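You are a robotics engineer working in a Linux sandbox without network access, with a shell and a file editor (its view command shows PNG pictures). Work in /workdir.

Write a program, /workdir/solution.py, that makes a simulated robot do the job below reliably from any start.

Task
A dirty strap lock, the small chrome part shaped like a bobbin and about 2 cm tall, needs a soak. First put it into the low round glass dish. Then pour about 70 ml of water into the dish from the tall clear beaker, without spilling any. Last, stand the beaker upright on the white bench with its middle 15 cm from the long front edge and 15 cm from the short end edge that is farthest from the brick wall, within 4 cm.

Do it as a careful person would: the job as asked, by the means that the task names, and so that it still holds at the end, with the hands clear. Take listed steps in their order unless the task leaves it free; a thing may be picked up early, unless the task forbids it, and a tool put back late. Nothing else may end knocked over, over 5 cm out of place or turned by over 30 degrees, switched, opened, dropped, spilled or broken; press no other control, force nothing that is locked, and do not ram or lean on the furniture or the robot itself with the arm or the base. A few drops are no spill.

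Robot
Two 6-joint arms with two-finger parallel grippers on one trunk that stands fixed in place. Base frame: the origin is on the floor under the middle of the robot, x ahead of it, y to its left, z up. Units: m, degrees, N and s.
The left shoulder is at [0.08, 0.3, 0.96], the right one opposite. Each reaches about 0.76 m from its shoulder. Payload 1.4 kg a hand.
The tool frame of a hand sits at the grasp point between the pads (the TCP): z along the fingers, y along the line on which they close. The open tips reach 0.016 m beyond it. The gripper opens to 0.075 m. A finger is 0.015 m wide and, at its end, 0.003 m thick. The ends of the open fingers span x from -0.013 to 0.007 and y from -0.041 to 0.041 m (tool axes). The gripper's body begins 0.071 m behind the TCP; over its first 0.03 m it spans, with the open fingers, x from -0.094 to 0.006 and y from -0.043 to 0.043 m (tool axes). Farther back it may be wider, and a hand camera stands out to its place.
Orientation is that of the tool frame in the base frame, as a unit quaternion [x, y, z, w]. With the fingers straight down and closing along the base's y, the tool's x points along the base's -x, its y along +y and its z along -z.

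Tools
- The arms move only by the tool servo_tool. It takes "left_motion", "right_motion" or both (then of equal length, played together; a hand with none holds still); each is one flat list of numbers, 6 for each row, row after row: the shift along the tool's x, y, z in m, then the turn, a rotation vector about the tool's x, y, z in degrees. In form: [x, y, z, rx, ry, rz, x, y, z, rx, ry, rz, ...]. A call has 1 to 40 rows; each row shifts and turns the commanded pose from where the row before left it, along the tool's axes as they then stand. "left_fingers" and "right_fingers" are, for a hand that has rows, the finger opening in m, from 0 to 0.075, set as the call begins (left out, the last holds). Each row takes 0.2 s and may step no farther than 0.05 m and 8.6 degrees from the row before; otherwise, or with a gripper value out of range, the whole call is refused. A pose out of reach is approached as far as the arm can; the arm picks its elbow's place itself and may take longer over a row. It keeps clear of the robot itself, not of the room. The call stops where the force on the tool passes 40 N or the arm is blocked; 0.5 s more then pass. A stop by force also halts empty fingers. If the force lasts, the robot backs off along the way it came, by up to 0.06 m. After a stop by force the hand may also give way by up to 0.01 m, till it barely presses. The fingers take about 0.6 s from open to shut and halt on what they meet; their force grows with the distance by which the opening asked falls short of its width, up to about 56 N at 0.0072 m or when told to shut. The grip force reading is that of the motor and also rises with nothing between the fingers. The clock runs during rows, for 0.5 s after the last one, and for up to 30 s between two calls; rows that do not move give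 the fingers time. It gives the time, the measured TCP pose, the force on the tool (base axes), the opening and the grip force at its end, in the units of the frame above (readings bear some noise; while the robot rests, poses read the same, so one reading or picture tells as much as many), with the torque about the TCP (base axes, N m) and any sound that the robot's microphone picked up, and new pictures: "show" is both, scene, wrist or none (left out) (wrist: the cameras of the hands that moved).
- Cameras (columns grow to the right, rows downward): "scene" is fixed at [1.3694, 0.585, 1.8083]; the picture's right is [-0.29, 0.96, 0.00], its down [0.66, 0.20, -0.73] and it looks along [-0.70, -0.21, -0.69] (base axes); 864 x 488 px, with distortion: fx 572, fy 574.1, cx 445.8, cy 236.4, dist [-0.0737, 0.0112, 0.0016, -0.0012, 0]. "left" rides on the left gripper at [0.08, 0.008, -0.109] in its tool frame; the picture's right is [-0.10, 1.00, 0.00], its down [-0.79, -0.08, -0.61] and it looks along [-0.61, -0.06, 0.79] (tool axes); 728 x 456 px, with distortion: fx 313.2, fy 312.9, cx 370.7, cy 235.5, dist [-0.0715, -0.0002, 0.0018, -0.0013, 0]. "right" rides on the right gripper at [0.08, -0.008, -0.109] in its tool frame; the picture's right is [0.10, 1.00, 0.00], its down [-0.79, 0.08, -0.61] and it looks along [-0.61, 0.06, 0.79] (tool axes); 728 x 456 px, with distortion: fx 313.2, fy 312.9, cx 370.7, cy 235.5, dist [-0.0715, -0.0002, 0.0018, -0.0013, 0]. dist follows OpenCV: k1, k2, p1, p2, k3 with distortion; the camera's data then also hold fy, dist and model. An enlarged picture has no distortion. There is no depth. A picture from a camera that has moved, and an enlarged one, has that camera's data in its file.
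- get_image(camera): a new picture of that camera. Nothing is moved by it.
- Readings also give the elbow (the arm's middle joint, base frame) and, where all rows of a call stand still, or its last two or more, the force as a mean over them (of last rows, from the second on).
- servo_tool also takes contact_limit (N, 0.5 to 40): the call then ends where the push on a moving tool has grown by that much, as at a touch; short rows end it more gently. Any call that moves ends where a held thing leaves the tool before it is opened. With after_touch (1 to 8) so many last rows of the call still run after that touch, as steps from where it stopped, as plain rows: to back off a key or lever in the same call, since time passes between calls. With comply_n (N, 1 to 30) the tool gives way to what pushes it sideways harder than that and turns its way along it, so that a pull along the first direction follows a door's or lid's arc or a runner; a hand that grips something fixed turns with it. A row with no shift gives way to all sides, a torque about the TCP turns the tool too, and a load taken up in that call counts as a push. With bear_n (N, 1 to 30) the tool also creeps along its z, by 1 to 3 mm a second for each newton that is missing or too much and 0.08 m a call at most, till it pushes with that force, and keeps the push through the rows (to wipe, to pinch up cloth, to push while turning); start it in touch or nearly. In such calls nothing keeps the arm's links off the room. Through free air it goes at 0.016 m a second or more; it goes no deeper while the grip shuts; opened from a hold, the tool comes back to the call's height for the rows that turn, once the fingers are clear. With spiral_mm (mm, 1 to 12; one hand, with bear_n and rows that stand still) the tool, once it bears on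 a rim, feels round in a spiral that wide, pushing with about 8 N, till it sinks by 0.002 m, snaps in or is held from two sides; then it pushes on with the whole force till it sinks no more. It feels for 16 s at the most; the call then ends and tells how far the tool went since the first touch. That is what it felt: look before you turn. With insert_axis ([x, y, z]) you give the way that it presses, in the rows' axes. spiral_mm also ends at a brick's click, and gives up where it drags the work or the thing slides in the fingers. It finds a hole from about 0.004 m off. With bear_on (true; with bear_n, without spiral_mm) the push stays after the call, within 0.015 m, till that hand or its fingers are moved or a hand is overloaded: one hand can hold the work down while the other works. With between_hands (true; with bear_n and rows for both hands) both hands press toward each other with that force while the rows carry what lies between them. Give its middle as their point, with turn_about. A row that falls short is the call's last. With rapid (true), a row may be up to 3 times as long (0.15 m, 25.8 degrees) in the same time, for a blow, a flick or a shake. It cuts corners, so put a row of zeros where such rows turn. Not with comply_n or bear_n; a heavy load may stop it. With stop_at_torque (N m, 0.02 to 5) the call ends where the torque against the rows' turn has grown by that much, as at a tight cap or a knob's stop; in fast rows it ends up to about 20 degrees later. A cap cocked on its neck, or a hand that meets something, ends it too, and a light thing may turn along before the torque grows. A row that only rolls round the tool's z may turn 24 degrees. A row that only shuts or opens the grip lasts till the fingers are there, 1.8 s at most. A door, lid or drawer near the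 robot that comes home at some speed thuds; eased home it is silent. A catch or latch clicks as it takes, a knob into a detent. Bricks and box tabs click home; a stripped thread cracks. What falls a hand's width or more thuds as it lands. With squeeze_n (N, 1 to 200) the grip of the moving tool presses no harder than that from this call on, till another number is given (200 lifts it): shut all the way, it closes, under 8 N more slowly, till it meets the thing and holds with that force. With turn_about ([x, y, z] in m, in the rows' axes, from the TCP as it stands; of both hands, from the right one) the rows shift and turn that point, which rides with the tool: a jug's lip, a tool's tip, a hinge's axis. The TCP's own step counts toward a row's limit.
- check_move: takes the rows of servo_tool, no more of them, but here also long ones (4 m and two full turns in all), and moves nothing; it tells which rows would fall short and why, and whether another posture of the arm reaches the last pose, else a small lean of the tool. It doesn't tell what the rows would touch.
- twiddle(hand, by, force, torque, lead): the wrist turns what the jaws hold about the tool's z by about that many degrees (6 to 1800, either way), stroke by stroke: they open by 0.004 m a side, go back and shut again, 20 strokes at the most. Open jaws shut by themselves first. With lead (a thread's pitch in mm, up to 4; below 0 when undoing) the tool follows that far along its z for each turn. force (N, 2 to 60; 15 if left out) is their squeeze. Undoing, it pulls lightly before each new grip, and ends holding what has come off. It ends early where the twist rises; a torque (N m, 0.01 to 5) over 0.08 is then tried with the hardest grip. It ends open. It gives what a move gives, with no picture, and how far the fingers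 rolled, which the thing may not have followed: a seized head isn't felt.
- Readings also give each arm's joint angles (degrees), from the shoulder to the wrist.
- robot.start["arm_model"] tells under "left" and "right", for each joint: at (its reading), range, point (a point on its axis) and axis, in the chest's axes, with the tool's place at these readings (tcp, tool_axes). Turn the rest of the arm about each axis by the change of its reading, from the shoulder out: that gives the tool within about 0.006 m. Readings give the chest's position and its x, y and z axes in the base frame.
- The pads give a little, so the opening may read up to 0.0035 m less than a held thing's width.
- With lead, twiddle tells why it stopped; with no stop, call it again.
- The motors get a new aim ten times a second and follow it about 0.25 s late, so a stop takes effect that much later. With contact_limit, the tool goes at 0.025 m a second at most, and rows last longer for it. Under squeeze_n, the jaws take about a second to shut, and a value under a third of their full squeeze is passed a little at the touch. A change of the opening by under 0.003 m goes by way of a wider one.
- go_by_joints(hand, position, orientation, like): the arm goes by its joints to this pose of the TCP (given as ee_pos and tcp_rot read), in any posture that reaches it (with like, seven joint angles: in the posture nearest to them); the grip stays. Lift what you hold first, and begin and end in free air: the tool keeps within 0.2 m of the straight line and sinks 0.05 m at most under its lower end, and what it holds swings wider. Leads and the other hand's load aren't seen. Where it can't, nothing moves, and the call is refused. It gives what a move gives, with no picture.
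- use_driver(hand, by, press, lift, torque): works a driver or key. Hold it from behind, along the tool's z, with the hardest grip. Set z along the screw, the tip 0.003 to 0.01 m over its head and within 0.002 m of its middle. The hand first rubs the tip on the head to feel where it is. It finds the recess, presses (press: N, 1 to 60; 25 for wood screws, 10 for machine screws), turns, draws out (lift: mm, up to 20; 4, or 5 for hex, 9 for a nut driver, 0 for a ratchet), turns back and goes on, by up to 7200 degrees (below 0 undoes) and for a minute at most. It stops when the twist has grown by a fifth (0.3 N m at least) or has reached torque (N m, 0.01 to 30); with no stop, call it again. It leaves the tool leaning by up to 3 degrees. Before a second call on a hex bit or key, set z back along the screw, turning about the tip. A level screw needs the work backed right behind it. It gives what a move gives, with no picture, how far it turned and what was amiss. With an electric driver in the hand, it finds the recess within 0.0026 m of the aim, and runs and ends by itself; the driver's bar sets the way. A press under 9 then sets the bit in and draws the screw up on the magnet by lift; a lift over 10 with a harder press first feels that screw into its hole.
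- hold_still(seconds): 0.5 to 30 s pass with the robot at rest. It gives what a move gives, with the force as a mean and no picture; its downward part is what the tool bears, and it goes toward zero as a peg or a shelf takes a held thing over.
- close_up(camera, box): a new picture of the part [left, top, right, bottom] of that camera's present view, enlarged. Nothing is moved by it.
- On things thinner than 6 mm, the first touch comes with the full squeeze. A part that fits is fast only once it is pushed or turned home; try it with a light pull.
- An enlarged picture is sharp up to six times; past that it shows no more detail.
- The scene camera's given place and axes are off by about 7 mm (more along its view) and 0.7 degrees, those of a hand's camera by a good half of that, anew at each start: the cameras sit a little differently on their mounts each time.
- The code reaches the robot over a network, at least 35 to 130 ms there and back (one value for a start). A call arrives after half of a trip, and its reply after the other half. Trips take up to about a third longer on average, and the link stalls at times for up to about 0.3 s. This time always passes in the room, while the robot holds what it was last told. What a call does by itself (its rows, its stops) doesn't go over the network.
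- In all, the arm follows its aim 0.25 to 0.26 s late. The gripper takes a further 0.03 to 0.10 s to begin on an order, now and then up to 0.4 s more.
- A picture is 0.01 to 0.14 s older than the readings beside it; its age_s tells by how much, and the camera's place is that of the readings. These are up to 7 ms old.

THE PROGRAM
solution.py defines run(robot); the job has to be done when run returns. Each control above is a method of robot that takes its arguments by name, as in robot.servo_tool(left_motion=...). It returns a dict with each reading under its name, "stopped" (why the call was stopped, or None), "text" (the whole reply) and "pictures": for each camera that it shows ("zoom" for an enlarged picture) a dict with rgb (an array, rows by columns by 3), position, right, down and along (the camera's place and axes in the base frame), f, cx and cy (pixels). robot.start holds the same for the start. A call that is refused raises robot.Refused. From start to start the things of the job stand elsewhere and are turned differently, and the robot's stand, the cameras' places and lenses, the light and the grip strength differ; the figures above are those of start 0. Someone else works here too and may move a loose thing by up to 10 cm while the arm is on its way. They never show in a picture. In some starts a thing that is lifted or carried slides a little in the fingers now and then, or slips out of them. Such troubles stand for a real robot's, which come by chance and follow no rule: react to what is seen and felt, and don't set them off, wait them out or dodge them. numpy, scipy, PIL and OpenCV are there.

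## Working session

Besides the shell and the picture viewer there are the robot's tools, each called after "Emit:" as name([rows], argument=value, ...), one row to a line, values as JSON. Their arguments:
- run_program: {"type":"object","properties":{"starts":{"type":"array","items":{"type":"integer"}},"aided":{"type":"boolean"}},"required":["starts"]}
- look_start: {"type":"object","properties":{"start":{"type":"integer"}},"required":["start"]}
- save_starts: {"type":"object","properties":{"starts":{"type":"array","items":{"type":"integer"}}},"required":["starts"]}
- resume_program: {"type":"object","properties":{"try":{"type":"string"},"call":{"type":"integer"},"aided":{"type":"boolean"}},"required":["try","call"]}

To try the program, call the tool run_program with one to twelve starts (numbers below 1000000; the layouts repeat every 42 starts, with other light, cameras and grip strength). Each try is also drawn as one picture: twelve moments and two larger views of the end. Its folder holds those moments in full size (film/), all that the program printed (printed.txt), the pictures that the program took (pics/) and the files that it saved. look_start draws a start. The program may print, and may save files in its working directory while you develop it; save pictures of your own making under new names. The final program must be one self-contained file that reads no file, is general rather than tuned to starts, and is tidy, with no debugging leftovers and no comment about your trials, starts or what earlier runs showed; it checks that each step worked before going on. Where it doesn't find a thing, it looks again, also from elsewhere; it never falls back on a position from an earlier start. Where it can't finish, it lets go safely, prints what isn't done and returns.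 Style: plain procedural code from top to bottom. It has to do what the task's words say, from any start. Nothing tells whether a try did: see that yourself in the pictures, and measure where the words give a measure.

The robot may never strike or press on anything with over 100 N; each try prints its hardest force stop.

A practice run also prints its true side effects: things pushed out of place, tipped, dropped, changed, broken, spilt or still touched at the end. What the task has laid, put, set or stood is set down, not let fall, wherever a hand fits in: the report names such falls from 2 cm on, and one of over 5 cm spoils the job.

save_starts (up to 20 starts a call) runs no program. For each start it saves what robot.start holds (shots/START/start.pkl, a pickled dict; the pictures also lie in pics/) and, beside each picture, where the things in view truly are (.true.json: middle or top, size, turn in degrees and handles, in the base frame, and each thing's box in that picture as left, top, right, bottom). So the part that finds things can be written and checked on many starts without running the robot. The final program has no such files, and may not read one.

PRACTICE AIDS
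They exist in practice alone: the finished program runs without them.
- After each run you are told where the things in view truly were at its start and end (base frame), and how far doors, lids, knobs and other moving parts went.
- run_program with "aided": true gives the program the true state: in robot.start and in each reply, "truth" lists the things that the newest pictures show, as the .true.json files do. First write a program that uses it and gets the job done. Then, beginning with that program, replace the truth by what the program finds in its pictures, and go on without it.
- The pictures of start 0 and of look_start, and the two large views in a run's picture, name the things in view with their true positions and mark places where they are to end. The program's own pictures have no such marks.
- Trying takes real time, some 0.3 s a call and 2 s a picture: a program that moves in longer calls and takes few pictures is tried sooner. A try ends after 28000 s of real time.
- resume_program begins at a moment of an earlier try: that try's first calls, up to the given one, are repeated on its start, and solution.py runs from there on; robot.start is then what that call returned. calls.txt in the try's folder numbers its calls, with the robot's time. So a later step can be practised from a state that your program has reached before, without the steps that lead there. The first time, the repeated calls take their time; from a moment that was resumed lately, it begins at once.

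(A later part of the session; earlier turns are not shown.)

```bash
cd /workdir; cat src/p5_task.py
```

```text
# ---------------------------------------------------------------- handling

def travel(world, arm, target, gap):
    """Take the empty hand to a pose, around the things."""
    stops = route(world, arm, target, max(gap, arm["gap"]))
    follow(arm, straight([where(arm), *stops], 0.025, 6), **{arm["hand"] + "_fingers": gap})


def park(world):
    """Take the empty hands out of the way. Tells whether one had to move."""
    moved = False
    for arm in world["arms"].values():
        target = parking(world, arm)
        if not arm["held"] and length((target - where(arm))[:3, 3]) > 0.04:
            if arm["read"][2, 3] < BENCH_TOP:
                move(arm, [shifted(where(arm), (BENCH_TOP + 0.07 - arm["read"][2, 3]) * UP)], 0.03)
            travel(world, arm, target, min(arm["gap"], WIDE_OPEN))
            moved = True
    return moved


def survey(world, things):
    """Find the things: where they were, else anywhere in the scene camera's view, else with the hands' cameras."""
    missing = search(world, "scene", [thing for thing in things if not still_there(world, thing)])
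    if missing and park(world):
        missing = search(world, "scene", missing)
    if LOCK in missing and world["earlier tiles"] and search_fallen_lock(world):
        missing.remove(LOCK)
    for arm in world["arms"].values():
        for azimuth in (-25, 5):
            if missing and not arm["held"]:
                travel(world, arm, lookout(arm, SIDE[arm["hand"]] * azimuth, 60, 0.36), WIDE_OPEN)
                missing = search(world, arm["hand"], search(world, "scene", missing))
                park(world)
    if missing:
        raise Retry(f"the {missing[0]['name']} was not found")


def take_bearings(world):
    """Let each hand look at the glass nearest to it, so as to relate its readings to the scene camera."""
    for arm in world["arms"].values():
        for thing in sorted((BEAKER, DISH), key=lambda one: length(place_of(world, one) - TURRET[arm["hand"]])):
            toward = place_of(world, thing) - TURRET[arm["hand"]]
            travel(world, arm, lookout(arm, azimuth_of(toward), 55, np.clip(length(toward) - 0.18, 0.26, 0.45)), WIDE_OPEN)
            if sighted(world, arm, thing, 0.07):
                arm["bearings"] = {"shift": arm["shift"], "twist": arm["twist"]}
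                break
        park(world)


def is_gripping(arm, thing):
    return thing["gaps"][0] < arm["gap"] < thing["gaps"][1]


def grip_seen(world, arm, reach, lean):
    """The grip on the beaker as the hand's camera shows it, or None. Only a beaker between the pads counts."""
    pose, (middle, axis) = where(arm, "read"), held_beaker(arm)
    found = seek(world, arm["hand"], BEAKER, middle, [axis], reach, lean, lenient=True)
    if not found:
        return None
    middle, axis = found["middle"], found["axis"]
    ahead = unit(np.cross(pose[:3, 1], axis))
    stand = make_pose(middle - axis * BEAKER["height"] / 2, np.transpose([ahead, np.cross(axis, ahead), axis]))
    grip = np.linalg.inv(stand) @ pose
    return grip if abs(grip[0, 3]) < 0.025 and abs(grip[1, 3]) < 0.004 else None


def check_hold(world, arm):
    """Make sure that the hand still has its thing, and see how the beaker sits in it."""
    if not is_gripping(arm, arm["held"]):
        raise Retry(f"the {arm['held']['name']} is not in the fingers")
    before = arm["grip"]
    for reach, lean in ((0.012, 6), (0.03, 18)) if arm["held"] is BEAKER else ():
        grip = grip_seen(world, arm, reach, lean)
        if grip is not None:
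            arm["grip"] = grip
            note('  grip', arm['grip'][:3, 3] * 1000, turn_between(before, arm['grip']))  #D
            break
    if abs((arm["grip"] - before)[2, 3]) > 0.008 or length(turn_between(before, arm["grip"])) > 8:
        raise Retry("the beaker has slid in the fingers")


def pick_up(world, arm, thing, grip):
    """Close in on a thing by stages, looking at it from each, then grip and lift it."""
    sunk = 0.006 if is_lying(world, thing) else 0
    target = shifted(reaching(world, arm, thing, grip[None], place_of(world, thing)[None])[1][0, 0], -sunk * UP)
    first, *nearer = [backed(target, *stop) for stop in thing["way"]]
    travel(world, arm, first, thing["open"])
    sight(world, arm, thing, 0.035)
    check_places(world, on_bench(world))
    arm["way out"] = [first]
    for stop in nearer:
        move(arm, [stop], 0.012)
        settle(arm, 0.003)
        arm["way out"].insert(0, stop)
        sight(world, arm, thing, 0.018)
    check_places(world, [thing])
    move(arm, [nearer[-1], target], 0.005)
    settle(arm)
    set_fingers(arm, 0, squeeze_n=thing["squeeze"])
    if not is_gripping(arm, thing):
        raise Retry(f"the fingers missed the {thing['name']}")
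    weight = thing["weight"] - (0.01 * world["poured"] if thing is BEAKER else 0)
    arm.update(held=thing, grip=shifted(grip, -sunk * UP), load=weight)
    move(arm, [backed(target, 0.007, CARRY_HEIGHT)], 0.004)
    settle(arm, 0.004)
    check_hold(world, arm)


def carry(world, arm, target, checked=True):
    """Carry the held thing low over the bench to a pose of the tool, checking the hold on the way."""
    path = straight([where(arm), *route(world, arm, target, arm["gap"])], 0.01, 2.5)
    for leg in np.array_split(path, len(path) // 16 + 1):
        follow(arm, leg)
        if checked:
            check_hold(world, arm)
            check_places(world, [DISH])
    settle(arm, 0.003)


def release(world, arm, gap):
    """Open the fingers and draw the hand back along its way out."""
    arm.update(held=None, load=0.0)
    set_fingers(arm, min(gap, WIDE_OPEN))
    if arm["way out"]:
        way, arm["way out"] = arm["way out"], []
        move(arm, way, 0.01)
    park(world)


def lower(world, arm, target):
    """Let the bench take the held thing's weight, and let go."""
    thing = arm["held"]
    move(arm, [target], 0.003)
    world["seen"][thing["name"]] = (middle_of(thing, stand_of(arm)[:3, 3], UP), UP)
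    for share, depth in ((0.5, 0.002), (0.0, 0.004)) if arm["load"] else ():
        arm["load"] *= share
        move(arm, [shifted(target, -depth * UP)], 0.003)
    arm["way out"] = [backed(where(arm, "read"), *stop) for stop in thing["way"][::-1]]
    release(world, arm, thing["open"])


def set_down(world, arm, place, checked=True):
    """Carry the held thing to a place on the bench and stand it there."""
    target = reaching(world, arm, arm["held"], arm["grip"][None], place[None])[1][0, 0]
    stand = target @ np.linalg.inv(arm["grip"])
    carry(world, arm, backed(target, 0.004, CARRY_HEIGHT), checked)
    lower(world, arm, stand @ arm["grip"])


# ---------------------------------------------------------------- the strap lock

def put_in_dish(world, arm):
    target = reaching(world, arm, DISH, grips_of(DISH), place_of(world, DISH)[None])
    target = target[1][target[0].argmin(), 0]
    above = backed(target, *DISH["way"][0])
    check_places(world, on_bench(world))
    carry(world, arm, above)
    sight(world, arm, DISH, 0.025)
    move(arm, [above, target], 0.005)
    settle(arm, 0.004)
    arm["way out"] = [above]
    world["seen"][LOCK["name"]] = (middle_of(LOCK, place_of(world, DISH), UP), UP)
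    release(world, arm, arm["gap"] + 0.012)


def lock_is_in(world):
    survey(world, THINGS)
    world["lock in dish"] = length(place_of(world, LOCK) - place_of(world, DISH)) < 0.034
    if not world["lock in dish"]:
        world["earlier tiles"] = bench_tiles(world, "scene")
    return world["lock in dish"]


# ---------------------------------------------------------------- the water

AMOUNTS = np.arange(0, 120, 0.5)
LOCK_ML = 3  # the room that the strap lock takes up in the dish


def content(thing, level, tilt=0.0):
    """Millilitres in a glass, with the water up to a level on the wall toward which it tilts."""
    floor, narrow, top, wide = thing["inside"]
    heights, radii = np.linspace(floor, top, 400), np.linspace(narrow, wide, 400)
    dry = (heights - np.reshape(level, (-1, 1))) / np.tan(np.radians(np.reshape(tilt, (-1, 1))) + 1e-6) + wide
    chord = np.clip(dry / radii, -1, 1)
    return 1e6 * (top - floor) * (radii ** 2 * (np.arccos(chord) - chord * np.sqrt(1 - chord ** 2))).mean(-1)


def tilt_that_leaves(millilitres):
    tilts = np.arange(90, 0, -0.25)
    return np.interp(millilitres, content(BEAKER, BEAKER["height"], tilts), tilts)


def water_votes(world, camera, thing, middle, axis, amounts):
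    """For each amount, how well a camera sees the ring that so much water makes on a glass's wall."""
    found = seek(world, camera, thing, middle, [axis], 0.035 if thing is BEAKER else 0.01, 3 if thing is BEAKER else 1)
    if not found:
        return 0 * amounts
    middle, axis, picture = found["middle"], found["axis"], found["picture"]
    floor, narrow, top, wide = thing["inside"]
    levels = np.arange(floor + 0.003, top - 0.004, 0.0002)
    spokes = np.array([heading(azimuth) for azimuth in range(0, 360, 4)])
    centres = middle + np.outer(levels - thing["height"] / 2, axis)
    rings = centres[:, None] + np.interp(levels, [floor, top], [narrow, wide])[:, None, None] * spokes
    field = blurred(edge_field(picture), 0.0004 * pixels_a_metre(picture, middle))
    votes = agreement(field, project(picture, rings), edge_keys(picture, rings, np.cross(UP, spokes)))
    log_water(camera, thing, levels, votes)  #D
    return np.interp(amounts, content(thing, levels), votes - np.median(votes), 0, 0)


def watch(world, arm, place):
    """Turn a free hand's camera on a place from above, keeping the hand by its own shoulder."""
    azimuth = azimuth_of(place - TURRET[arm["hand"]]) + 20 * SIDE[arm["hand"]]
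    travel(world, arm, shifted(lookout(arm, azimuth, 50), 0.06 * UP), WIDE_OPEN)


def measure_supply(world):
    """See how much water the beaker holds."""
    amounts = np.arange(WANTED_ML + 10, 340, 0.5)
    for arm in world["arms"].values():
        watch(world, arm, place_of(world, BEAKER))
    votes = sum(water_votes(world, camera, BEAKER, *world["seen"]["beaker"], amounts) for camera in ("scene", *HANDS))
    park(world)
    if votes.max() < 0.15:
        raise Retry("the water's level is not seen")
    world["supply"] = amounts[votes.argmax()]
    print(f"The beaker holds {world['supply']:.0f} ml")


def most_likely(votes, expected):
    """The amount poured that the votes speak for, or the expected one where they are too faint."""
    merits = (votes > 0.17) * votes - 0.1 * ((AMOUNTS - expected) / 20) ** 2
    return AMOUNTS[merits.argmax()]


def dish_votes(world, cameras):
    return sum(water_votes(world, camera, DISH, *world["seen"]["dish"], AMOUNTS + LOCK_ML) for camera in cameras)


def measure_poured(world, arm, cameras):
    """See how much water has gone from the upright beaker into the dish."""
    settle(arm, 0.003)
    world["robot"].hold_still(seconds=3)
    votes = sum(water_votes(world, camera, BEAKER, *held_beaker(arm), world["supply"] - AMOUNTS) for camera in cameras)
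    world["poured"] = most_likely(votes + dish_votes(world, cameras), world["poured"])
    print(f"{world['poured']:.0f} ml have been poured")


def tilt_of(arm):
    return np.degrees(np.arccos(min(stand_of(arm)[2, 2], 1)))


def tip(world, arm, ways, tilt, step):
    """Tip the beaker on, or back, to a tilt, by a step a row. A stretched arm pours into the dish's nearer half."""
    tilts = np.linspace(tilt_of(arm), tilt, int(abs(tilt - tilt_of(arm)) / step) + 2)
    poses = pouring(world, *ways, tilts) @ arm["grip"]
    inward = unit((TURRET[arm["hand"]] - place_of(world, DISH)) * FLAT)
    move(arm, shifted(poses, np.outer(np.clip(0.018 - spare_reach(arm, poses), 0, 0.013), inward)), 0.008)


def fills_up(world, arm, cameras):
    """Watch the dish for as long as the water runs. Tells whether it is about to have enough."""
    expected = world["supply"] - content(BEAKER, BEAKER["height"], tilt_of(arm) - 1.3)[0]
    for wait in [1.5] + 10 * [0.5]:
        world["robot"].hold_still(seconds=wait)
        before = world["poured"]
        world["poured"] = most_likely(dish_votes(world, cameras), max(before, expected))
        note('DISH', world['poured'], 'expected', round(expected))  #D
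        rise = np.clip(world["poured"] - before, 0, 5)
        if world["poured"] + rise >= WANTED_ML - 1.5:
            return True
        if rise < 1.5:
            break
    return False


def pour_once(world, arm, ways, cameras, leeway):
    """Tip the beaker over the dish, by ever less as the dish fills, and bring it back upright."""
    dry = min(tilt_that_leaves(world["supply"] - world["poured"]) - 5, 58)
    try:
        for tilt in (0.7 * dry, dry):
            tip(world, arm, ways, tilt, 2)
            settle(arm)
            check_hold(world, arm)
            watch_beaker(world, arm, cameras)
        if not any(seek(world, camera, DISH, world["seen"]["dish"][0], [UP], 0.006, 1) for camera in cameras):
            raise Retry("the dish is not seen under the beaker")
        tip(world, arm, ways, dry, 2)
        settle(arm)
        tilt = tilt_that_leaves(world["supply"] - max(WANTED_ML - 15, world["poured"]))
        while tilt < tilt_that_leaves(world["supply"] - WANTED_ML) + leeway:
            tip(world, arm, ways, tilt, 0.35)
            if fills_up(world, arm, cameras):
                break
            log_pour(world, arm, True)  #D
            check_hold(world, arm)
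            tilt += np.clip((WANTED_ML - world["poured"]) / 20, 0.5, 1.2)
    finally:
        tip(world, arm, ways, min(tilt_of(arm), dry + 4), 0.75)
        world["robot"].hold_still(seconds=3)
        tip(world, arm, ways, 0, 2)


def pour(world, arm):
    """Pour while the scene camera and the other hand watch; then check both levels, and top up if need be."""
    ways = best_pour(world, arm, arm["grip"][None])[1][0]
    note('pour', ways[0], ways[1] - ways[0])  #D
    check_places(world, [DISH])
    carry(world, arm, pouring(world, *ways, [0])[0] @ arm["grip"])
    watcher = world["arms"][OTHER[arm["hand"]]]
    watch(world, watcher, place_of(world, DISH))
    cameras = ["scene", watcher["hand"]] if sighted(world, watcher, DISH, 0.035) else ["scene"]
    watch_beaker(world, arm, cameras)
    if world["poured"]:
        measure_poured(world, arm, cameras)
    for leeway in (4, 6, 8):
        if not enough_poured(world):
            pour_once(world, arm, ways, cameras, leeway)
            measure_poured(world, arm, cameras)
    park(world)


def enough_poured(world):
    return world["poured"] > WANTED_ML - 8


# ---------------------------------------------------------------- the beaker's place

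def stand_at_place(world, arm):
    """Set the beaker down at its place, and note by how much to aim off should it have to be done again."""
    set_down(world, arm, world["place"] + world["allowance"])
    survey(world, [BEAKER])
    world["allowance"] = np.clip(world["allowance"] + world["place"] - place_of(world, BEAKER), -0.03, 0.03)


def beaker_is_placed(world):
    return BEAKER in on_bench(world) and length(place_of(world, BEAKER) - world["place"]) < 0.022


# ---------------------------------------------------------------- the job

def holder_of(world):
    return next((arm for arm in world["arms"].values() if arm["held"]), None)


def clear_hands(world):
    """Open and park each hand that holds nothing, or has lost what it held."""
    for arm in world["arms"].values():
        thing = arm["held"]
        if thing:
            send(arm, [arm["command"]] * 4)
            if is_gripping(arm, thing):
                continue
            arm["way out"] = [backed(where(arm, "read"), *stop) for stop in ((0.01, 0.03, 0), thing["way"][0])]
        if arm["way out"]:
            release(world, arm, BEAKER["open"] if world["lock in dish"] else LOCK["open"])
        arm.update(arm["bearings"])
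    park(world)


def get_ready(world):
    """Find the bench, the things and the water's level, and relate the arms to the scene camera."""
    picture = world["robot"].get_image(camera="scene")["pictures"]["scene"]
    world["bench"], edge_seen = find_corner(carried(picture, np.eye(4)))
    if edge_seen < 0.035:
        raise Retry("the bench's corner is not seen")
    survey(world, THINGS)
    park(world)
    take_bearings(world)
    measure_supply(world)


def handle(world, thing, ending_cost, ending, is_done):
    """Get a thing into a hand that can do a step, by way of the bench where needed, and do the step."""
    for _ in range(8):
        if holder_of(world) is None:
            if is_done(world):
                return
            arm, grip, _ = choose(world, thing, ending_cost)
            pick_up(world, arm, thing, grip)
        arm, _, relay = choose(world, thing, ending_cost, holder_of(world))
        if relay is None:
            ending(world, arm)
            if is_done(world):
                return
        else:
            set_down(world, arm, relay)
            survey(world, [thing])
    raise GiveUp(f"the {thing['name']} did not come to its place")


def do_lock(world):
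    holder = holder_of(world)
    if holder is None:
        if lock_is_in(world):
            return
        world["place"] = place_aside(world)
    if holder is None or holder["held"] is BEAKER:
        handle(world, BEAKER, place_cost, stand_at_place, beaker_is_placed)
    handle(world, LOCK, dish_cost, put_in_dish, lock_is_in)


def do_water(world):
    world.update(place=goal_of(world), allowance=np.zeros(3))
    handle(world, BEAKER, pour_cost, pour, enough_poured)


def do_beaker(world):
    world["place"] = goal_of(world)
    handle(world, BEAKER, place_cost, stand_at_place, beaker_is_placed)


def persist(world, action):
    """Do something; after each trouble, clear the hands, find the things anew and take it up again."""
    for attempt in range(10):
        try:
            if attempt:
                clear_hands(world)
                survey(world, on_bench(world))
            return action(world)
        except Retry as trouble:
            print(f"Looking again: {trouble}")
            note('RETRY', trouble)  #D
    raise GiveUp("the troubles did not end")


def let_go(world):
    """Stand what is held on the nearest free part of the bench, and take the hands away."""
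    for _ in range(3):
        try:
            clear_hands(world)
            arm = holder_of(world)
            if arm:
                spots, costs = resting_spots(world, arm["held"], place_below(arm))
                costs += reaching(world, arm, arm["held"], arm["grip"][None], spots)[0][0]
                set_down(world, arm, spots[costs.argmin()], checked=False)
            return
        except (Retry, world["robot"].Refused) as trouble:
            print(f"Trouble in letting go: {trouble}")


def run(robot):
    world = {"robot": robot, "scene": carried(robot.start["pictures"]["scene"], np.eye(4)), "arms": {}, "seen": {},
             "earlier tiles": [], "lock in dish": False, "poured": 0.0, "allowance": np.zeros(3)}
    for hand in HANDS:
        arm = world["arms"][hand] = new_arm(robot, hand)
        arm["lens"] = hand_lens(arm, robot.start["pictures"][hand])
    steps = {"putting the strap lock into the dish": do_lock, "pouring the water": do_water,
             "standing the beaker at its place": do_beaker}
    try:
        persist(world, get_ready)
        for name in list(steps):
            persist(world, steps[name])
            del steps[name]
        print("Done")
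    except (GiveUp, robot.Refused) as trouble:
        let_go(world)
        print(f"Not done: {', '.join(steps)} ({trouble})")
    finally:  #D
        log_end(world)  #D
```

```bash
cd /workdir; cat src/p1_motion.py; cat src/p6_debug.py
```

```text
"""Put the strap lock into the dish, pour 70 ml of water on it, and stand the beaker at its place."""

import cv2
import numpy as np
from scipy import ndimage
from scipy.spatial.transform import Rotation

WANTED_ML = 70
BEAKER_PLACE = np.array([0.15, 0.15, 0.0])  # from the bench's front edge and from its end edge


class Retry(Exception):
    """Something is not as expected: look again and plan anew."""


class GiveUp(Exception):
    """The job can't go on."""


# ---------------------------------------------------------------- geometry
# A pose is a 4 x 4 matrix, a path a stack of them. Lengths are in m, angles in degrees.

UP = np.array([0.0, 0.0, 1.0])
FLAT = np.array([1.0, 1.0, 0.0])


def length(v):
    return np.linalg.norm(v, axis=-1)


def unit(v):
    return v / np.maximum(length(v), 1e-12)[..., None]


def heading(azimuth):
    return np.array([np.cos(np.radians(azimuth)), np.sin(np.radians(azimuth)), 0.0])


def azimuth_of(v):
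    return np.degrees(np.arctan2(v[..., 1], v[..., 0]))


def turn(vectors):
    return Rotation.from_rotvec(np.reshape(vectors, (-1, 3)), degrees=True).as_matrix().reshape(np.shape(vectors) + (3,))


def turn_between(a, b):
    return Rotation.from_matrix(b[:3, :3] @ a[:3, :3].T).as_rotvec(degrees=True)


def make_pose(place, axes):
    pose = np.zeros(np.broadcast_shapes(np.shape(place)[:-1], np.shape(axes)[:-2]) + (4, 4))
    pose[..., :3, :3], pose[..., :3, 3], pose[..., 3, 3] = axes, place, 1
    return pose


def tool_axes(azimuth, pitch):
    """The fingers point toward the azimuth, by the pitch below level."""
    return Rotation.from_euler("ZY", [azimuth, 90 + pitch], degrees=True).as_matrix()


def shifted(pose, shift):
    return make_pose(pose[..., :3, 3] + shift, pose[..., :3, :3])


def backed(pose, back, up, dip=0):
    """A tool pose drawn back on the level, raised, and with its fingers dipped."""
    return shifted(pose, up * UP - back * unit(pose[..., :3, 2] * FLAT)) @ make_pose(np.zeros(3), turn([0, dip, 0]))


def apply(pose, points):
    if np.ndim(points) == 1:
        return pose[..., :3, :3] @ points + pose[..., :3, 3]
    return points @ np.swapaxes(pose[..., :3, :3], -1, -2) + pose[..., None, :3, 3]


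def between(a, b, parts):
    parts = parts[:, None]
    return make_pose(a[:3, 3] + parts * (b - a)[:3, 3], turn(parts * turn_between(a, b)) @ a[:3, :3])


def straight(poses, step, swing):
    """A path along straight lines through the poses, without the first."""
    path = []
    for a, b in zip(poses[:-1], poses[1:]):
        count = int(max(length((b - a)[:3, 3]) / step, length(turn_between(a, b)) / swing)) + 1
        path.append(between(a, b, np.arange(1, count + 1) / count))
    return np.concatenate(path)


def best_of(found, keep):
    return sorted(found, key=lambda one: -one[0])[:keep]


# ---------------------------------------------------------------- the arms

HANDS = ("left", "right")
SIDE = {"left": 1, "right": -1}
OTHER = {"left": "right", "right": "left"}
TURRET = {"left": np.array([0.06, 0.3, 0.96]), "right": np.array([0.06, -0.3, 0.96])}
SHOULDER, UPPER_ARM, FOREARM, WRIST, CRANK = 0.02, 0.264, 0.2522, 0.074, 13.77
WRIST_TO_TCP = np.array([0.044, 0.0, 0.166])
JOINT_MIN = np.array([-140, -86, CRANK, -86, -86, -109])
JOINT_MAX = np.array([140, 116, 173, 87.5, 86, 109])
STIFFNESS = np.radians([80, 80, 90, 12, 12, 12])  # N m a degree
FRICTION_LAG = np.array([0.25, 0.6, 0.6, 0.5, 0.35, 0.35])
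WIDE_OPEN = 0.075


def arm_chain(hand, joints):
    """For rows of joint angles: the tool's poses, a point on each joint, and its axis."""
    q = np.radians(joints)
    out = np.stack([np.cos(q[:, 0]), np.sin(q[:, 0]), 0 * q[:, 0]], -1)
    across = np.cross(UP, out)
    leans = (q[:, 1], q[:, 1] + q[:, 2] - np.radians(CRANK), q[:, 1:4].sum(1))
    points = [TURRET[hand] + 0 * out, TURRET[hand] + SHOULDER * out]
    for link, lean in zip((UPPER_ARM, FOREARM, WRIST), leans):
        points.append(points[-1] + link * (np.sin(lean)[:, None] * out + np.cos(lean)[:, None] * UP))
    wrist = Rotation.from_euler("ZYX", np.stack([q[:, 0], leans[2], q[:, 4]], -1)).as_matrix()
    axes = wrist @ turn(joints[:, 5:] * UP)
    spins = [UP + 0 * out, across, across, across, wrist[:, :, 0], wrist[:, :, 2]]
    poses = make_pose(points[-1] + axes @ WRIST_TO_TCP, axes)
    return poses, np.stack(points + points[-1:], 1), np.stack(spins, 1)


def joints_for(hand, poses):
    """Joint angles for poses, and by how much the stretched arm falls short of each."""
    w = apply(poses, -WRIST_TO_TCP) - TURRET[hand]
    out = unit(w * FLAT)
    across = np.einsum("...i,...ij->...j", np.cross(UP, out), poses[..., :3, :3])
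    lean = np.arctan2((out * poses[..., :3, 2]).sum(-1), poses[..., 2, 2]) % (2 * np.pi)
    r = length(w * FLAT) - SHOULDER - WRIST * np.sin(lean)
    h = w[..., 2] - WRIST * np.cos(lean)
    bend = np.arccos(np.clip((r * r + h * h - UPPER_ARM ** 2 - FOREARM ** 2) / (2 * UPPER_ARM * FOREARM), -1, 0.99))
    shoulder = np.arctan2(r, h) - np.arctan2(FOREARM * np.sin(bend), UPPER_ARM + FOREARM * np.cos(bend))
    elbow = bend + np.radians(CRANK)
    joints = np.stack([np.arctan2(w[..., 1], w[..., 0]), shoulder, elbow, lean - shoulder - elbow,
                       -np.arcsin(np.clip(across[..., 2], -1, 1)), np.arctan2(across[..., 0], across[..., 1])], -1)
    return np.degrees(joints), np.hypot(r, h) - UPPER_ARM - FOREARM


def take_readings(arm, reply):
    hand = arm["hand"]
    a = reply[hand + "_joint angles"]
    mirror = -SIDE[hand]
    arm["joints"] = np.array([mirror * a[0], a[1], a[3], a[4], mirror * (a[5] - 90), mirror * a[6]])
    arm["read"] = make_pose(reply[hand + "_ee_pos"], Rotation.from_quat(reply[hand + "_tcp_rot"]).as_matrix())
    arm["gap"] = reply[hand + "_finger_gap"]


def new_arm(robot, hand):
    """aim is the pose that the hand is to read, command what the motors were told so as to get there.
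    shift and twist are how the readings differ from the scene camera's frame, in which all plans are made."""
    arm = {"robot": robot, "hand": hand, "held": None, "load": 0.0, "drift": np.zeros(6), "trim": np.zeros(6),
           "shift": np.zeros(3), "twist": np.eye(3), "bearings": {}, "way out": []}
    take_readings(arm, robot.start)
    arm["aim"] = arm["command"] = arm["read"]
    return arm


def as_read(arm, poses):
    return make_pose(poses[..., :3, 3] + arm["shift"], poses[..., :3, :3] @ arm["twist"].T)


def where(arm, which="aim"):
    return make_pose(arm[which][:3, 3] - arm["shift"], arm[which][:3, :3] @ arm["twist"])


def spare_reach(arm, poses):
    return -joints_for(arm["hand"], as_read(arm, poses))[1]


def send(arm, commands, **options):
    """Play commanded poses as rows."""
    path = np.concatenate([[arm["command"]], straight([arm["command"], *commands], 0.045, 8.0)])
    steps = np.linalg.inv(path[:-1]) @ path[1:]
    rows = np.hstack([steps[:, :3, 3], Rotation.from_matrix(steps[:, :3, :3]).as_rotvec(degrees=True)])
    for batch in np.array_split(rows, (len(rows) + 39) // 40):
        reply = arm["robot"].servo_tool(**{arm["hand"] + "_motion": batch.ravel().tolist()}, **options)
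        take_readings(arm, reply)
        trace(arm, reply)  #D
        if reply["stopped"] or "out of reach" in reply["text"]:
            arm.update(aim=arm["read"], command=arm["read"], drift=np.zeros(6), trim=np.zeros(6))
            raise Retry(f"the {arm['hand']} arm stopped short ({reply['stopped'] or 'out of reach'})")
    arm["command"] = path[-1]


def follow(arm, path, **options):
    """Follow a path, easing the elbow, and leading each joint by what friction and the load hold it back."""
    path = as_read(arm, np.reshape(path, (-1, 4, 4)))
    joints, short = joints_for(arm["hand"], np.concatenate([[arm["aim"]], path]))
    if short[1:].max() > 0.015:
        raise Retry("a move is out of reach")
    wanted = np.concatenate([np.linspace(a, b, int(abs(b[2] - a[2]) / (3 if arm["load"] else 8)) + 2)[1:]
                             for a, b in zip(joints[:-1], joints[1:])])
    poses, points, spins = arm_chain(arm["hand"], wanted)
    sag = arm["load"] * np.cross(spins, poses[:, None, :3, 3] - points)[..., 2] / STIFFNESS
    commands = []
    for q, give, change in zip(wanted, sag, np.diff(wanted, axis=0, prepend=joints[:1])):
        arm["drift"] = np.clip(arm["drift"] + change / 0.3, -1, 1)
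        arm["trim"] = arm["trim"] * np.exp(-np.abs(change).max() / 25)
        commands.append(np.clip(q + give + FRICTION_LAG * arm["drift"] + arm["trim"], JOINT_MIN, JOINT_MAX))
    arm["aim"] = path[-1]
    send(arm, arm_chain(arm["hand"], np.array(commands))[0], **options)


def move(arm, poses, step):
    """Go in straight lines through the poses, by a step a row."""
    follow(arm, straight([where(arm), *poses], step, 1 + 180 * step))


def learn_trim(arm, gain):
    error = joints_for(arm["hand"], arm["aim"])[0] - arm["joints"]
    arm["trim"] = np.clip(arm["trim"] + gain * error, -2.5, 2.5)


def settle(arm, tolerance=0.002):
    """Nudge the joints until the hand reads what was aimed at; a degree counts like 2 mm."""
    for _ in range(3):
        if max(length((arm["aim"] - arm["read"])[:3, 3]), 0.002 * length(turn_between(arm["aim"], arm["read"]))) < tolerance:
            break
        learn_trim(arm, 0.8)
        follow(arm, where(arm))


def set_fingers(arm, gap, **options):
    """Open or shut the fingers where they stand."""
    send(arm, [arm["command"]] * 6, **{arm["hand"] + "_fingers": gap}, **options)
import pickle, time, os  #D
DBG = {'t': 0, 'n': 0, 'ims': [], 'truth': {}, 'calls': 0}  #D
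np.set_printoptions(precision=1, suppress=True, linewidth=200)  #D
def note(*a):  #D
    with open('log.txt', 'a') as f: print(DBG['t'], *a, file=f)  #D
def trace(arm, reply):  #D
    h = arm["hand"]; DBG['t'] = reply['t']  #D
    extra = [l for l in reply['text'].split('\n') if not l.startswith(('left_', 'right_', 'chest', 't:', 'stops so')) and 'allow a turn' not in l]  #D
    e = (arm["read"][:3, 3] - arm["aim"][:3, 3]) * 1000  #D
    with open('trace.txt', 'a') as f: print(f"{reply['t']} {h} {arm['read'][:3, 3] * 1000} e={e} r={turn_between(arm['aim'], arm['read'])} gap={arm['gap']} g={reply[h + '_gripper_force']} q={arm['joints'].round()}", *extra, file=f)  #D
    if extra: note('!!', *extra); print('!!', reply['t'], *extra)  #D
def keep_truth(reply):  #D
    DBG['t'] = reply.get('t', DBG['t'])  #D
    for t in reply.get('truth', []): DBG['truth'][t['name'][:3]] = t  #D
def log_fit(world, camera, thing, picture, middle, score, ok, foot, axis, axes, reach, depth, lean):  #D
    shown = sample(np.float32(~picture["hidden"]), project(picture, outline(thing, foot, axis, picture["position"])[0])).mean()  #D
    DBG['n'] += 1; n = DBG['n']  #D
    note(f"#{n} {camera} {thing['name']} {score:.2f}/{shown:.2f}{'' if ok else ' NO'} d", (middle_of(thing, foot, axis) - middle) * 1000, 'lean %.1f' % np.degrees(np.arccos(min(axis[2], 1))))  #D
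    os.makedirs('fits', exist_ok=True)  #D
    pickle.dump(dict(picture={**picture, 'rgb': cv2.imencode('.png', picture['rgb'])[1], 'hidden': np.packbits(picture['hidden'])}, camera=camera, name=thing['name'], middle=middle, axes=axes, reach=reach, depth=depth, lean=lean, score=score, shown=shown, foot=foot, axis=axis), open(f'fits/{n:03d}.pkl', 'wb'))  #D
    im = picture['rgb'][:, :, ::-1].copy(); u = project(picture, outline(thing, foot, axis, picture['position'], 60)[0])  #D
    im[cv2.morphologyEx(np.uint8(picture['hidden']), cv2.MORPH_GRADIENT, np.ones((2, 2), np.uint8)) > 0] = (255, 0, 255)  #D
    c = (u.min(0) + u.max(0)) / 2; w = max(np.ptp(u, axis=0).max() * 0.65, 30); s = 100 / w  #D
    out = cv2.warpAffine(cv2.GaussianBlur(im, (0, 0), max(0.4 / s, 0.1)), np.array([[s, 0, -(c[0] - w) * s], [0, s, -(c[1] - w) * s]]), (200, 200))  #D
    for p in (u - c + w) * s: cv2.circle(out, (int(p[0] * 16), int(p[1] * 16)), 10, (0, 0, 255), -1, cv2.LINE_AA, 4)  #D
    if camera != 'scene': out = out[::-1, ::-1].copy()  #D
    cv2.putText(out, f"{n} {camera[0]} {score:.2f}/{shown:.2f}", (3, 14), 0, 0.5, (255, 0, 0) if ok else (0, 0, 255), 1 if ok else 2); DBG['ims'].append(out)  #D
def log_water(camera, thing, levels, votes):  #D
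    open(f"fits/{DBG['n']:03d}.water", 'w')  #D
    pk = np.flatnonzero(votes == ndimage.maximum_filter1d(votes, 15)); pk = pk[np.argsort(-votes[pk])[:3]]  #D
    note('   water', camera, thing['name'], *['%.1fmm %.0fml %.2f |' % (levels[i] * 1000, content(thing, levels[i])[0], votes[i] - np.median(votes)) for i in pk])  #D
def log_pour(world, arm, snap=False):  #D
    m, ax = held_beaker(arm); T = DBG['truth']  #D
    if snap and not DBG.get('snapped'): DBG['snapped'] = 1; p = look(world, 'scene', place_of(world, DISH) + 0.04 * UP, 0.08); cv2.imwrite(f"pour.jpg", p['rgb'][:, :, ::-1])  #D
    note('TILT cmd %.1f est %.1f' % (tilt_of(arm), np.degrees(np.arccos(ax[2]))), *(['true', T['bea'].get('tilt'), 'err', 1000 * (np.array(T['bea']['centre']) - T['gla']['centre'] - m + world['seen']['dish'][0])] if T else []), 'lag', 1000 * (arm['read'] - arm['aim'])[:3, 3])  #D
def log_end(world):  #D
    if world['poured']:  #D
        for th in (BEAKER, DISH):  #D
            a = np.arange(0, 300, 0.5); print('end', th['name'], a[water_votes(world, 'scene', th, *world['seen'][th['name']], a).argmax()], end='; ')  #D
        cv2.imwrite('end.jpg', look(world, 'scene', place_of(world, DISH), 0.11)['rgb'][:, :, ::-1])  #D
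    ims = DBG['ims'] + [np.zeros((200, 200, 3), np.uint8)] * (-len(DBG['ims']) % 9)  #D
    for k in range(0, len(ims), 63): cv2.imwrite(f'fits{k // 63}.jpg', np.vstack([np.hstack(ims[i:i + 9]) for i in range(k, min(k + 63, len(ims)), 9)]))  #D
    print('t', DBG['t'], 'cpu', round(time.process_time()))  #D
```

```bash
cd /workdir; cat src/p2_vision.py
```

```text
# ---------------------------------------------------------------- the things
# All three are round.
# rings: height, radius, degrees that show on either side of the near point from above and from below, half thickness
# walls: height and radius at both ends; inside: the same for the inner wall; sure: the least score of a true sighting
# grips: the fingers' pitch, the TCP's height, how far it stays short of the axis; way: stops before a grip (back, up, dip)

BEAKER = {"name": "beaker", "height": 0.11, "radius": 0.036, "weight": 2.5, "sure": 0.44,
          "rings": [(0.109, 0.0351, 180, 180, 0.0011), (0.109, 0.0351, 180, 180, -0.0011), (0.0003, 0.0317, 90, 90, 0)],
          "walls": [(0.002, 0.0327, 0.107, 0.0357)], "inside": (0.002, 0.0317, 0.11, 0.034),
          "grips": [(28, 0.064, 0.002), (34, 0.064, 0.002), (21, 0.075, 0.003), (14, 0.086, 0.004), (7, 0.096, 0.006)],
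          "way": [(0.13, 0.065, 24), (0.07, 0.012, 3), (0.035, 0.003, 0)], "open": WIDE_OPEN, "gaps": (0.06, 0.0735), "squeeze": 40}
DISH = {"name": "dish", "height": 0.035, "radius": 0.04, "sure": 0.44,
        "rings": [(0.0344, 0.0389, 180, 180, 0.0012), (0.0344, 0.0389, 180, 180, -0.0012), (0.0003, 0.0347, 90, 90, 0)],
        "walls": [(0.002, 0.0359, 0.032, 0.0397)], "inside": (0.006, 0.035, 0.035, 0.039),
        "grips": [(48, 0.027, 0.001), (42, 0.027, 0.0), (35, 0.031, 0.002), (28, 0.044, 0.014), (22, 0.058, 0.02)],
        "way": [(0.035, 0.06, 0)]}
LOCK = {"name": "strap lock", "height": 0.024, "radius": 0.009, "weight": 0.0, "sure": 0.41,
        "rings": [(0.0003, 0.0087, 90, 180, 0), (0.0056, 0.0087, 135, 90, 0), (0.0074, 0.006, 90, 90, 0), (0.0233, 0.0051, 180, 90, 0)],
        "walls": [(0.0005, 0.009, 0.005, 0.009), (0.008, 0.006, 0.022, 0.006)],
        "grips": [(48, 0.0225, 0.006), (42, 0.0225, 0.006), (58, 0.023, 0.005), (36, 0.0235, 0.007)],
        "way": [(0.13, 0.11, 8), (0.045, 0.05, 0), (0.018, 0.022, 0)], "open": 0.04, "gaps": (0.006, 0.03), "squeeze": 25}
THINGS = (BEAKER, DISH, LOCK)
LYING_AXES = [unit(heading(azimuth) - 0.16 * UP) for azimuth in range(0, 360, 20)]
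LYING_HEIGHT, LYING_SURE = 0.008, 0.32  # the strap lock on its side
BENCH_TOP, BENCH_THICKNESS = 0.94, 0.03


# ---------------------------------------------------------------- finding things in a picture

def project(picture, points):
    d = points - picture["position"]
    depth = np.maximum(d @ picture["along"], 1e-3)
    x, y = d @ picture["right"] / depth, d @ picture["down"] / depth
    if "dist" in picture:
        k1, k2, p1, p2, _ = picture["dist"]
        r2 = np.minimum(x * x + y * y, 3.0)
        scale = 1 + k1 * r2 + k2 * r2 * r2
        x, y = (x * scale + 2 * p1 * x * y + p2 * (r2 + 2 * x * x),
                y * scale + 2 * p2 * x * y + p1 * (r2 + 2 * y * y))
    return np.stack([picture["cx"] + picture["f"] * x, picture["cy"] + picture.get("fy", picture["f"]) * y], -1)


def on_level(picture, point, height):
    """Where the line of sight through a point meets a level."""
    ray = point - picture["position"]
    return picture["position"] + ray * (height - picture["position"][2]) / ray[2]


def sample(image, pixels):
    """The image's values at the pixels, zero outside of it."""
    spots = pixels.astype(np.float32).reshape(-1, pixels.shape[-2], 2)
    return cv2.remap(image, spots, None, cv2.INTER_LINEAR).reshape(pixels.shape[:-1] + image.shape[2:])


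def blurred(image, sigma):
    return cv2.GaussianBlur(image, (0, 0), sigma)


def edge_field(picture, sigma=1.0):
    """For each pixel its edge's strength (0 to 1) and direction, as a vector of twice the angle, and whether it shows."""
    image = blurred(np.log(picture["rgb"].astype(np.float32) + 20), sigma)
    gx, gy = cv2.Sobel(image, -1, 1, 0, scale=1 / 8), cv2.Sobel(image, -1, 0, 1, scale=1 / 8)
    xx, yy, xy = (gx * gx).mean(2), (gy * gy).mean(2), (gx * gy).mean(2)
    slope = np.sqrt(xx + yy) + 1e-6
    full = slope * (slope + 0.004 + 3 * np.percentile(slope, 25))
    field = np.dstack([xx - yy, 2 * xy, full]) / full[..., None]
    if "hidden" in picture:
        field[picture["hidden"]] = 0
    return field.astype(np.float32)


def outline(thing, foot, axis, eye, count=200):
    """Points on the lines that a thing shows to an eye, and the way of the line at each."""
    height = (eye - foot) @ axis
    toward = eye - foot - height * axis
    away = max(np.linalg.norm(toward), 1e-6)
    near = toward / away
    side = np.cross(axis, near)
    rings = [(h, r, above if height > h else below, thickness) for h, r, above, below, thickness in thing["rings"]]
    spacing = (sum(2 * r * np.radians(arc) for _, r, arc, _ in rings)
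               + sum(2 * (h1 - h0) for h0, _, h1, _ in thing["walls"])) / count
    points, ways = [], []
    for h, r, arc, thickness in rings:
        t = np.radians(np.linspace(-arc, arc, int(2 * r * np.radians(arc) / spacing)))[:, None]
        ring = foot + h * axis + r * (np.cos(t) * near + np.sin(t) * side)
        ways.append(np.cos(t) * side - np.sin(t) * near)
        points.append(ring + thickness * unit(np.cross(ways[-1], ring - eye)))
    for h0, r0, h1, r1 in thing["walls"]:
        graze = np.clip((r0 + (r1 - r0) * (height - h0) / (h1 - h0)) / away, -1, 1)
        for sign in (-1, 1):
            out = graze * near + sign * np.sqrt(1 - graze ** 2) * side
            line = np.linspace(h0 * axis + r0 * out, h1 * axis + r1 * out, int((h1 - h0) / spacing) + 2)
            points.append(foot + line)
            ways.append(unit(line[-1] - line[0]) + 0 * line)
    return np.concatenate(points), np.concatenate(ways)


def edge_keys(picture, points, ways):
    """What the edge field holds where lines run through the points in these ways."""
    u, v = np.moveaxis(unit(project(picture, points + 1e-4 * ways) - project(picture, points)), -1, 0)
    return np.stack([v * v - u * u, -2 * u * v], -1).astype(np.float32)


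def agreement(field, pixels, keys):
    """How well the edges at those of the pixels that show match the keys."""
    found = sample(field, pixels)
    return (found[..., :2] * keys).sum(-1).mean(-1) / np.maximum(found[..., 2].mean(-1), 0.5)


def pixels_a_metre(picture, point):
    return picture["f"] / max((point - picture["position"]) @ picture["along"], 1e-3)


def middle_of(thing, foot, axis):
    return foot + axis * thing["height"] / 2


def skin_of(thing):
    return np.array([thing["radius"] * heading(azimuth) + height * UP
                     for azimuth in range(0, 360, 30) for height in (0, thing["height"])])


def sweep(picture, field, thing, foot, axis, reach, stride):
    """Slide a thing's outline up to reach across the view. Gives the best two (score, foot, axis)."""
    points, ways = outline(thing, foot, axis, picture["position"], 80)
    pixels, keys = project(picture, points).astype(np.float32), edge_keys(picture, points, ways)
    scale = pixels_a_metre(picture, middle_of(thing, foot, axis))
    steps = np.arange(-int(reach * scale / stride), int(reach * scale / stride) + 1) * stride
    shifts = np.stack(np.meshgrid(steps, steps), -1).astype(np.float32)
    scores = np.array([agreement(field, pixels + row[:, None], keys) for row in shifts])
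    peaks = np.argwhere(scores == ndimage.maximum_filter(scores, 7))
    across = np.array([picture["right"], picture["down"]]) / scale
    return best_of([(scores[i, j], foot + shifts[i, j] @ across, axis)
                    for i, j in peaks[np.argsort(-scores[tuple(peaks.T)])[:2]]], 2)


def polish(picture, field, thing, foot, axis, spread, swing, doubt):
    """Better a pose by ever smaller trial moves, at first of spread (m) and swing (degrees)."""
    dice = np.random.default_rng(0)
    for size in np.geomspace(1, 0.12, 10):
        points, ways = outline(thing, foot, axis, picture["position"])
        pivot = points.mean(0)
        moves = dice.normal(size=(160, 7)) * (dice.random((160, 7)) < 0.6) * size
        moves[0] = 0
        pivots = pivot + spread * (moves[:, :3] + moves[:, 3:4] * (pivot - picture["position"]) / (2 * thing["radius"]))
        spins = turn(moves[:, 4:] * swing)
        trials = (points - pivot) @ np.swapaxes(spins, 1, 2) + pivots[:, None]
        feet, axes = spins @ (foot - pivot) + pivots, spins @ axis
        scores = agreement(field, project(picture, trials), edge_keys(picture, points, ways)) - doubt(feet, axes)
        foot, axis = feet[scores.argmax()], axes[scores.argmax()]
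    return scores.max(), foot, axis


def fit(picture, thing, middle, axes, reach, depth, lean):
    """Find a thing whose middle is up to reach across the view and depth along it from a guess,
    leaning up to lean from one of the axes. Gives (score, foot, axis)."""
    eye = picture["position"]
    distance, view, scale = np.linalg.norm(middle - eye), unit(middle - eye), pixels_a_metre(picture, middle)

    def doubt(feet, tried):
        off = np.linalg.norm(middle_of(thing, feet, tried) - eye, axis=-1) - distance
        leaning = np.degrees(np.arccos(np.clip(tried @ np.transpose(axes), -1, 1))).min(-1)
        return 0.02 * (off / depth) ** 2 + 0.02 * (leaning / lean) ** 2

    slack = max(1 / scale, 0.03 * thing["radius"], reach / 60)
    layers = round(depth / distance * max(thing["radius"], thing["height"] / 2) / (2 * slack))
    rolls = round(np.radians(lean) * thing["height"] / (4 * slack))
    field = edge_field(picture)
    rough = blurred(field, slack * scale)
    found = []
    for axis in [turn(view * lean * k / (rolls + 0.5)) @ a for a in axes for k in range(-rolls, rolls + 1)]:
        for layer in range(-layers, layers + 1):
            foot = middle + view * depth * layer / (layers + 0.5) - axis * thing["height"] / 2
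            found += sweep(picture, rough, thing, foot, axis, reach, 1.5 * slack * scale)
    for sigma, spread, keep in ((slack * scale / 2, slack, 6), (0.7, slack / 2, 3)):
        level = blurred(field, sigma)
        swing = min(lean / 3, np.degrees(spread / thing["radius"]))
        found = [polish(picture, level, thing, foot, axis, spread, swing, doubt) for _, foot, axis in best_of(found, keep)]
    return best_of(found, 1)[0]


def in_view(picture, points, margin=0):
    pixels = project(picture, points)
    return ((pixels >= margin) & (pixels < np.array(picture["rgb"].shape[1::-1]) - margin)).all(-1)


def apart(guesses, keep):
    """The best of (score, place) that don't lie close together."""
    kept = []
    for score, place in best_of(guesses, len(guesses)):
        if len(kept) < keep and all(length(place - other) > 0.02 for _, other in kept):
            kept.append((score, place))
    return kept


def is_chrome(picture, middle):
    """Chrome mirrors the white bench: it is neither coloured nor dark."""
    colour = np.median(sample(picture["rgb"], project(picture, middle + (skin_of(LOCK) - skin_of(LOCK).mean(0)) / 2)), 0)
    return colour.max() > 50 and colour.min() > 0.58 * colour.max()


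def likely_places(picture, thing, cells):
    """Middles of what looks most like the thing around the given spots of the bench, as (score, middle)."""
    field, levels, found = edge_field(picture, 0.7), {}, []
    for cell in cells[in_view(picture, cells, -20)]:
        sigma = max(round(0.05 * thing["radius"] * pixels_a_metre(picture, cell)), 0.7)
        if sigma not in levels:
            levels[sigma] = blurred(field, sigma)
        found += sweep(picture, levels[sigma], thing, cell, UP, 0.055, 1.4 * sigma)
    height = BENCH_TOP + thing["height"] / 2
    found = [(score, on_level(picture, middle_of(thing, foot, UP), height)) for score, foot, _ in found]
    return [(score, middle) for score, middle in found if thing is not LOCK or is_chrome(picture, middle)]


def find_corner(picture):
    """The bench's front corner that is away from the brick wall, as a pose with x into the bench
    and y along its front, and about the length (m) seen of the worse seen of the two edges."""
    rgb = blurred(picture["rgb"].astype(np.float32), 0.7)
    warmth = (rgb[..., 0] - rgb[..., 2]) / (rgb[..., 0] + 10)
    wood = np.clip((warmth - 0.3) / 0.15, 0, 1) * (rgb[..., 1] > 0.45 * rgb[..., 0])
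    white = np.clip((0.45 - np.abs(warmth)) / 0.15, 0, 1) * np.clip((rgb.min(2) - 50) / 30, 0, 1)
    pivot = np.array([0.5, -0.3, BENCH_TOP])

    def borders(field, inward, along, spots):
        """For each offset of an edge and place of the corner, the length of bench border from there on."""
        lines = pivot + spots[:, None] * inward
        lines[(picture["position"] - lines) @ inward < 0, 2] -= BENCH_THICKNESS
        points = lines[:, None] + np.arange(spots[0], 0.65, spots[1] - spots[0])[:, None] * along
        outer, on, inner, inside = (project(picture, points + step * inward) for step in (-0.005, 0, 0.005, 0.04))
        line = (sample(field, on)[..., :2] * edge_keys(picture, points, along)).sum(-1)
        floor = sample(wood, outer) * (1 - sample(wood, inner))
        votes = (0.6 * floor + line) * sample(white, inside) - sample(wood, inside) - 0.15 * in_view(picture, points)
        return np.cumsum(votes[:, ::-1], 1)[:, ::-1][:, :len(spots)] * (spots[1] - spots[0])

    yaw = 0
    for sigma, turns, spots in ((2.0, np.arange(-60, 61, 1.0), np.arange(-0.4, 0.4, 0.008)),
                                (1.0, np.arange(-1.5, 1.6, 0.25), np.arange(-0.03, 0.03, 0.002))):
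        field, found = edge_field(picture, sigma), []
        for angle in yaw + turns:
            x, y = heading(angle), heading(angle + 90)
            front, end = borders(field, x, y, spots), borders(field, y, x, spots).T
            i, j = np.unravel_index((front + end).argmax(), front.shape)
            found.append((front[i, j] + end[i, j], angle, pivot + spots[i] * x + spots[j] * y, min(front[i, j], end[i, j])))
        _, yaw, pivot, seen = best_of(found, 1)[0]
    return make_pose(pivot, turn(yaw * UP)), seen
```

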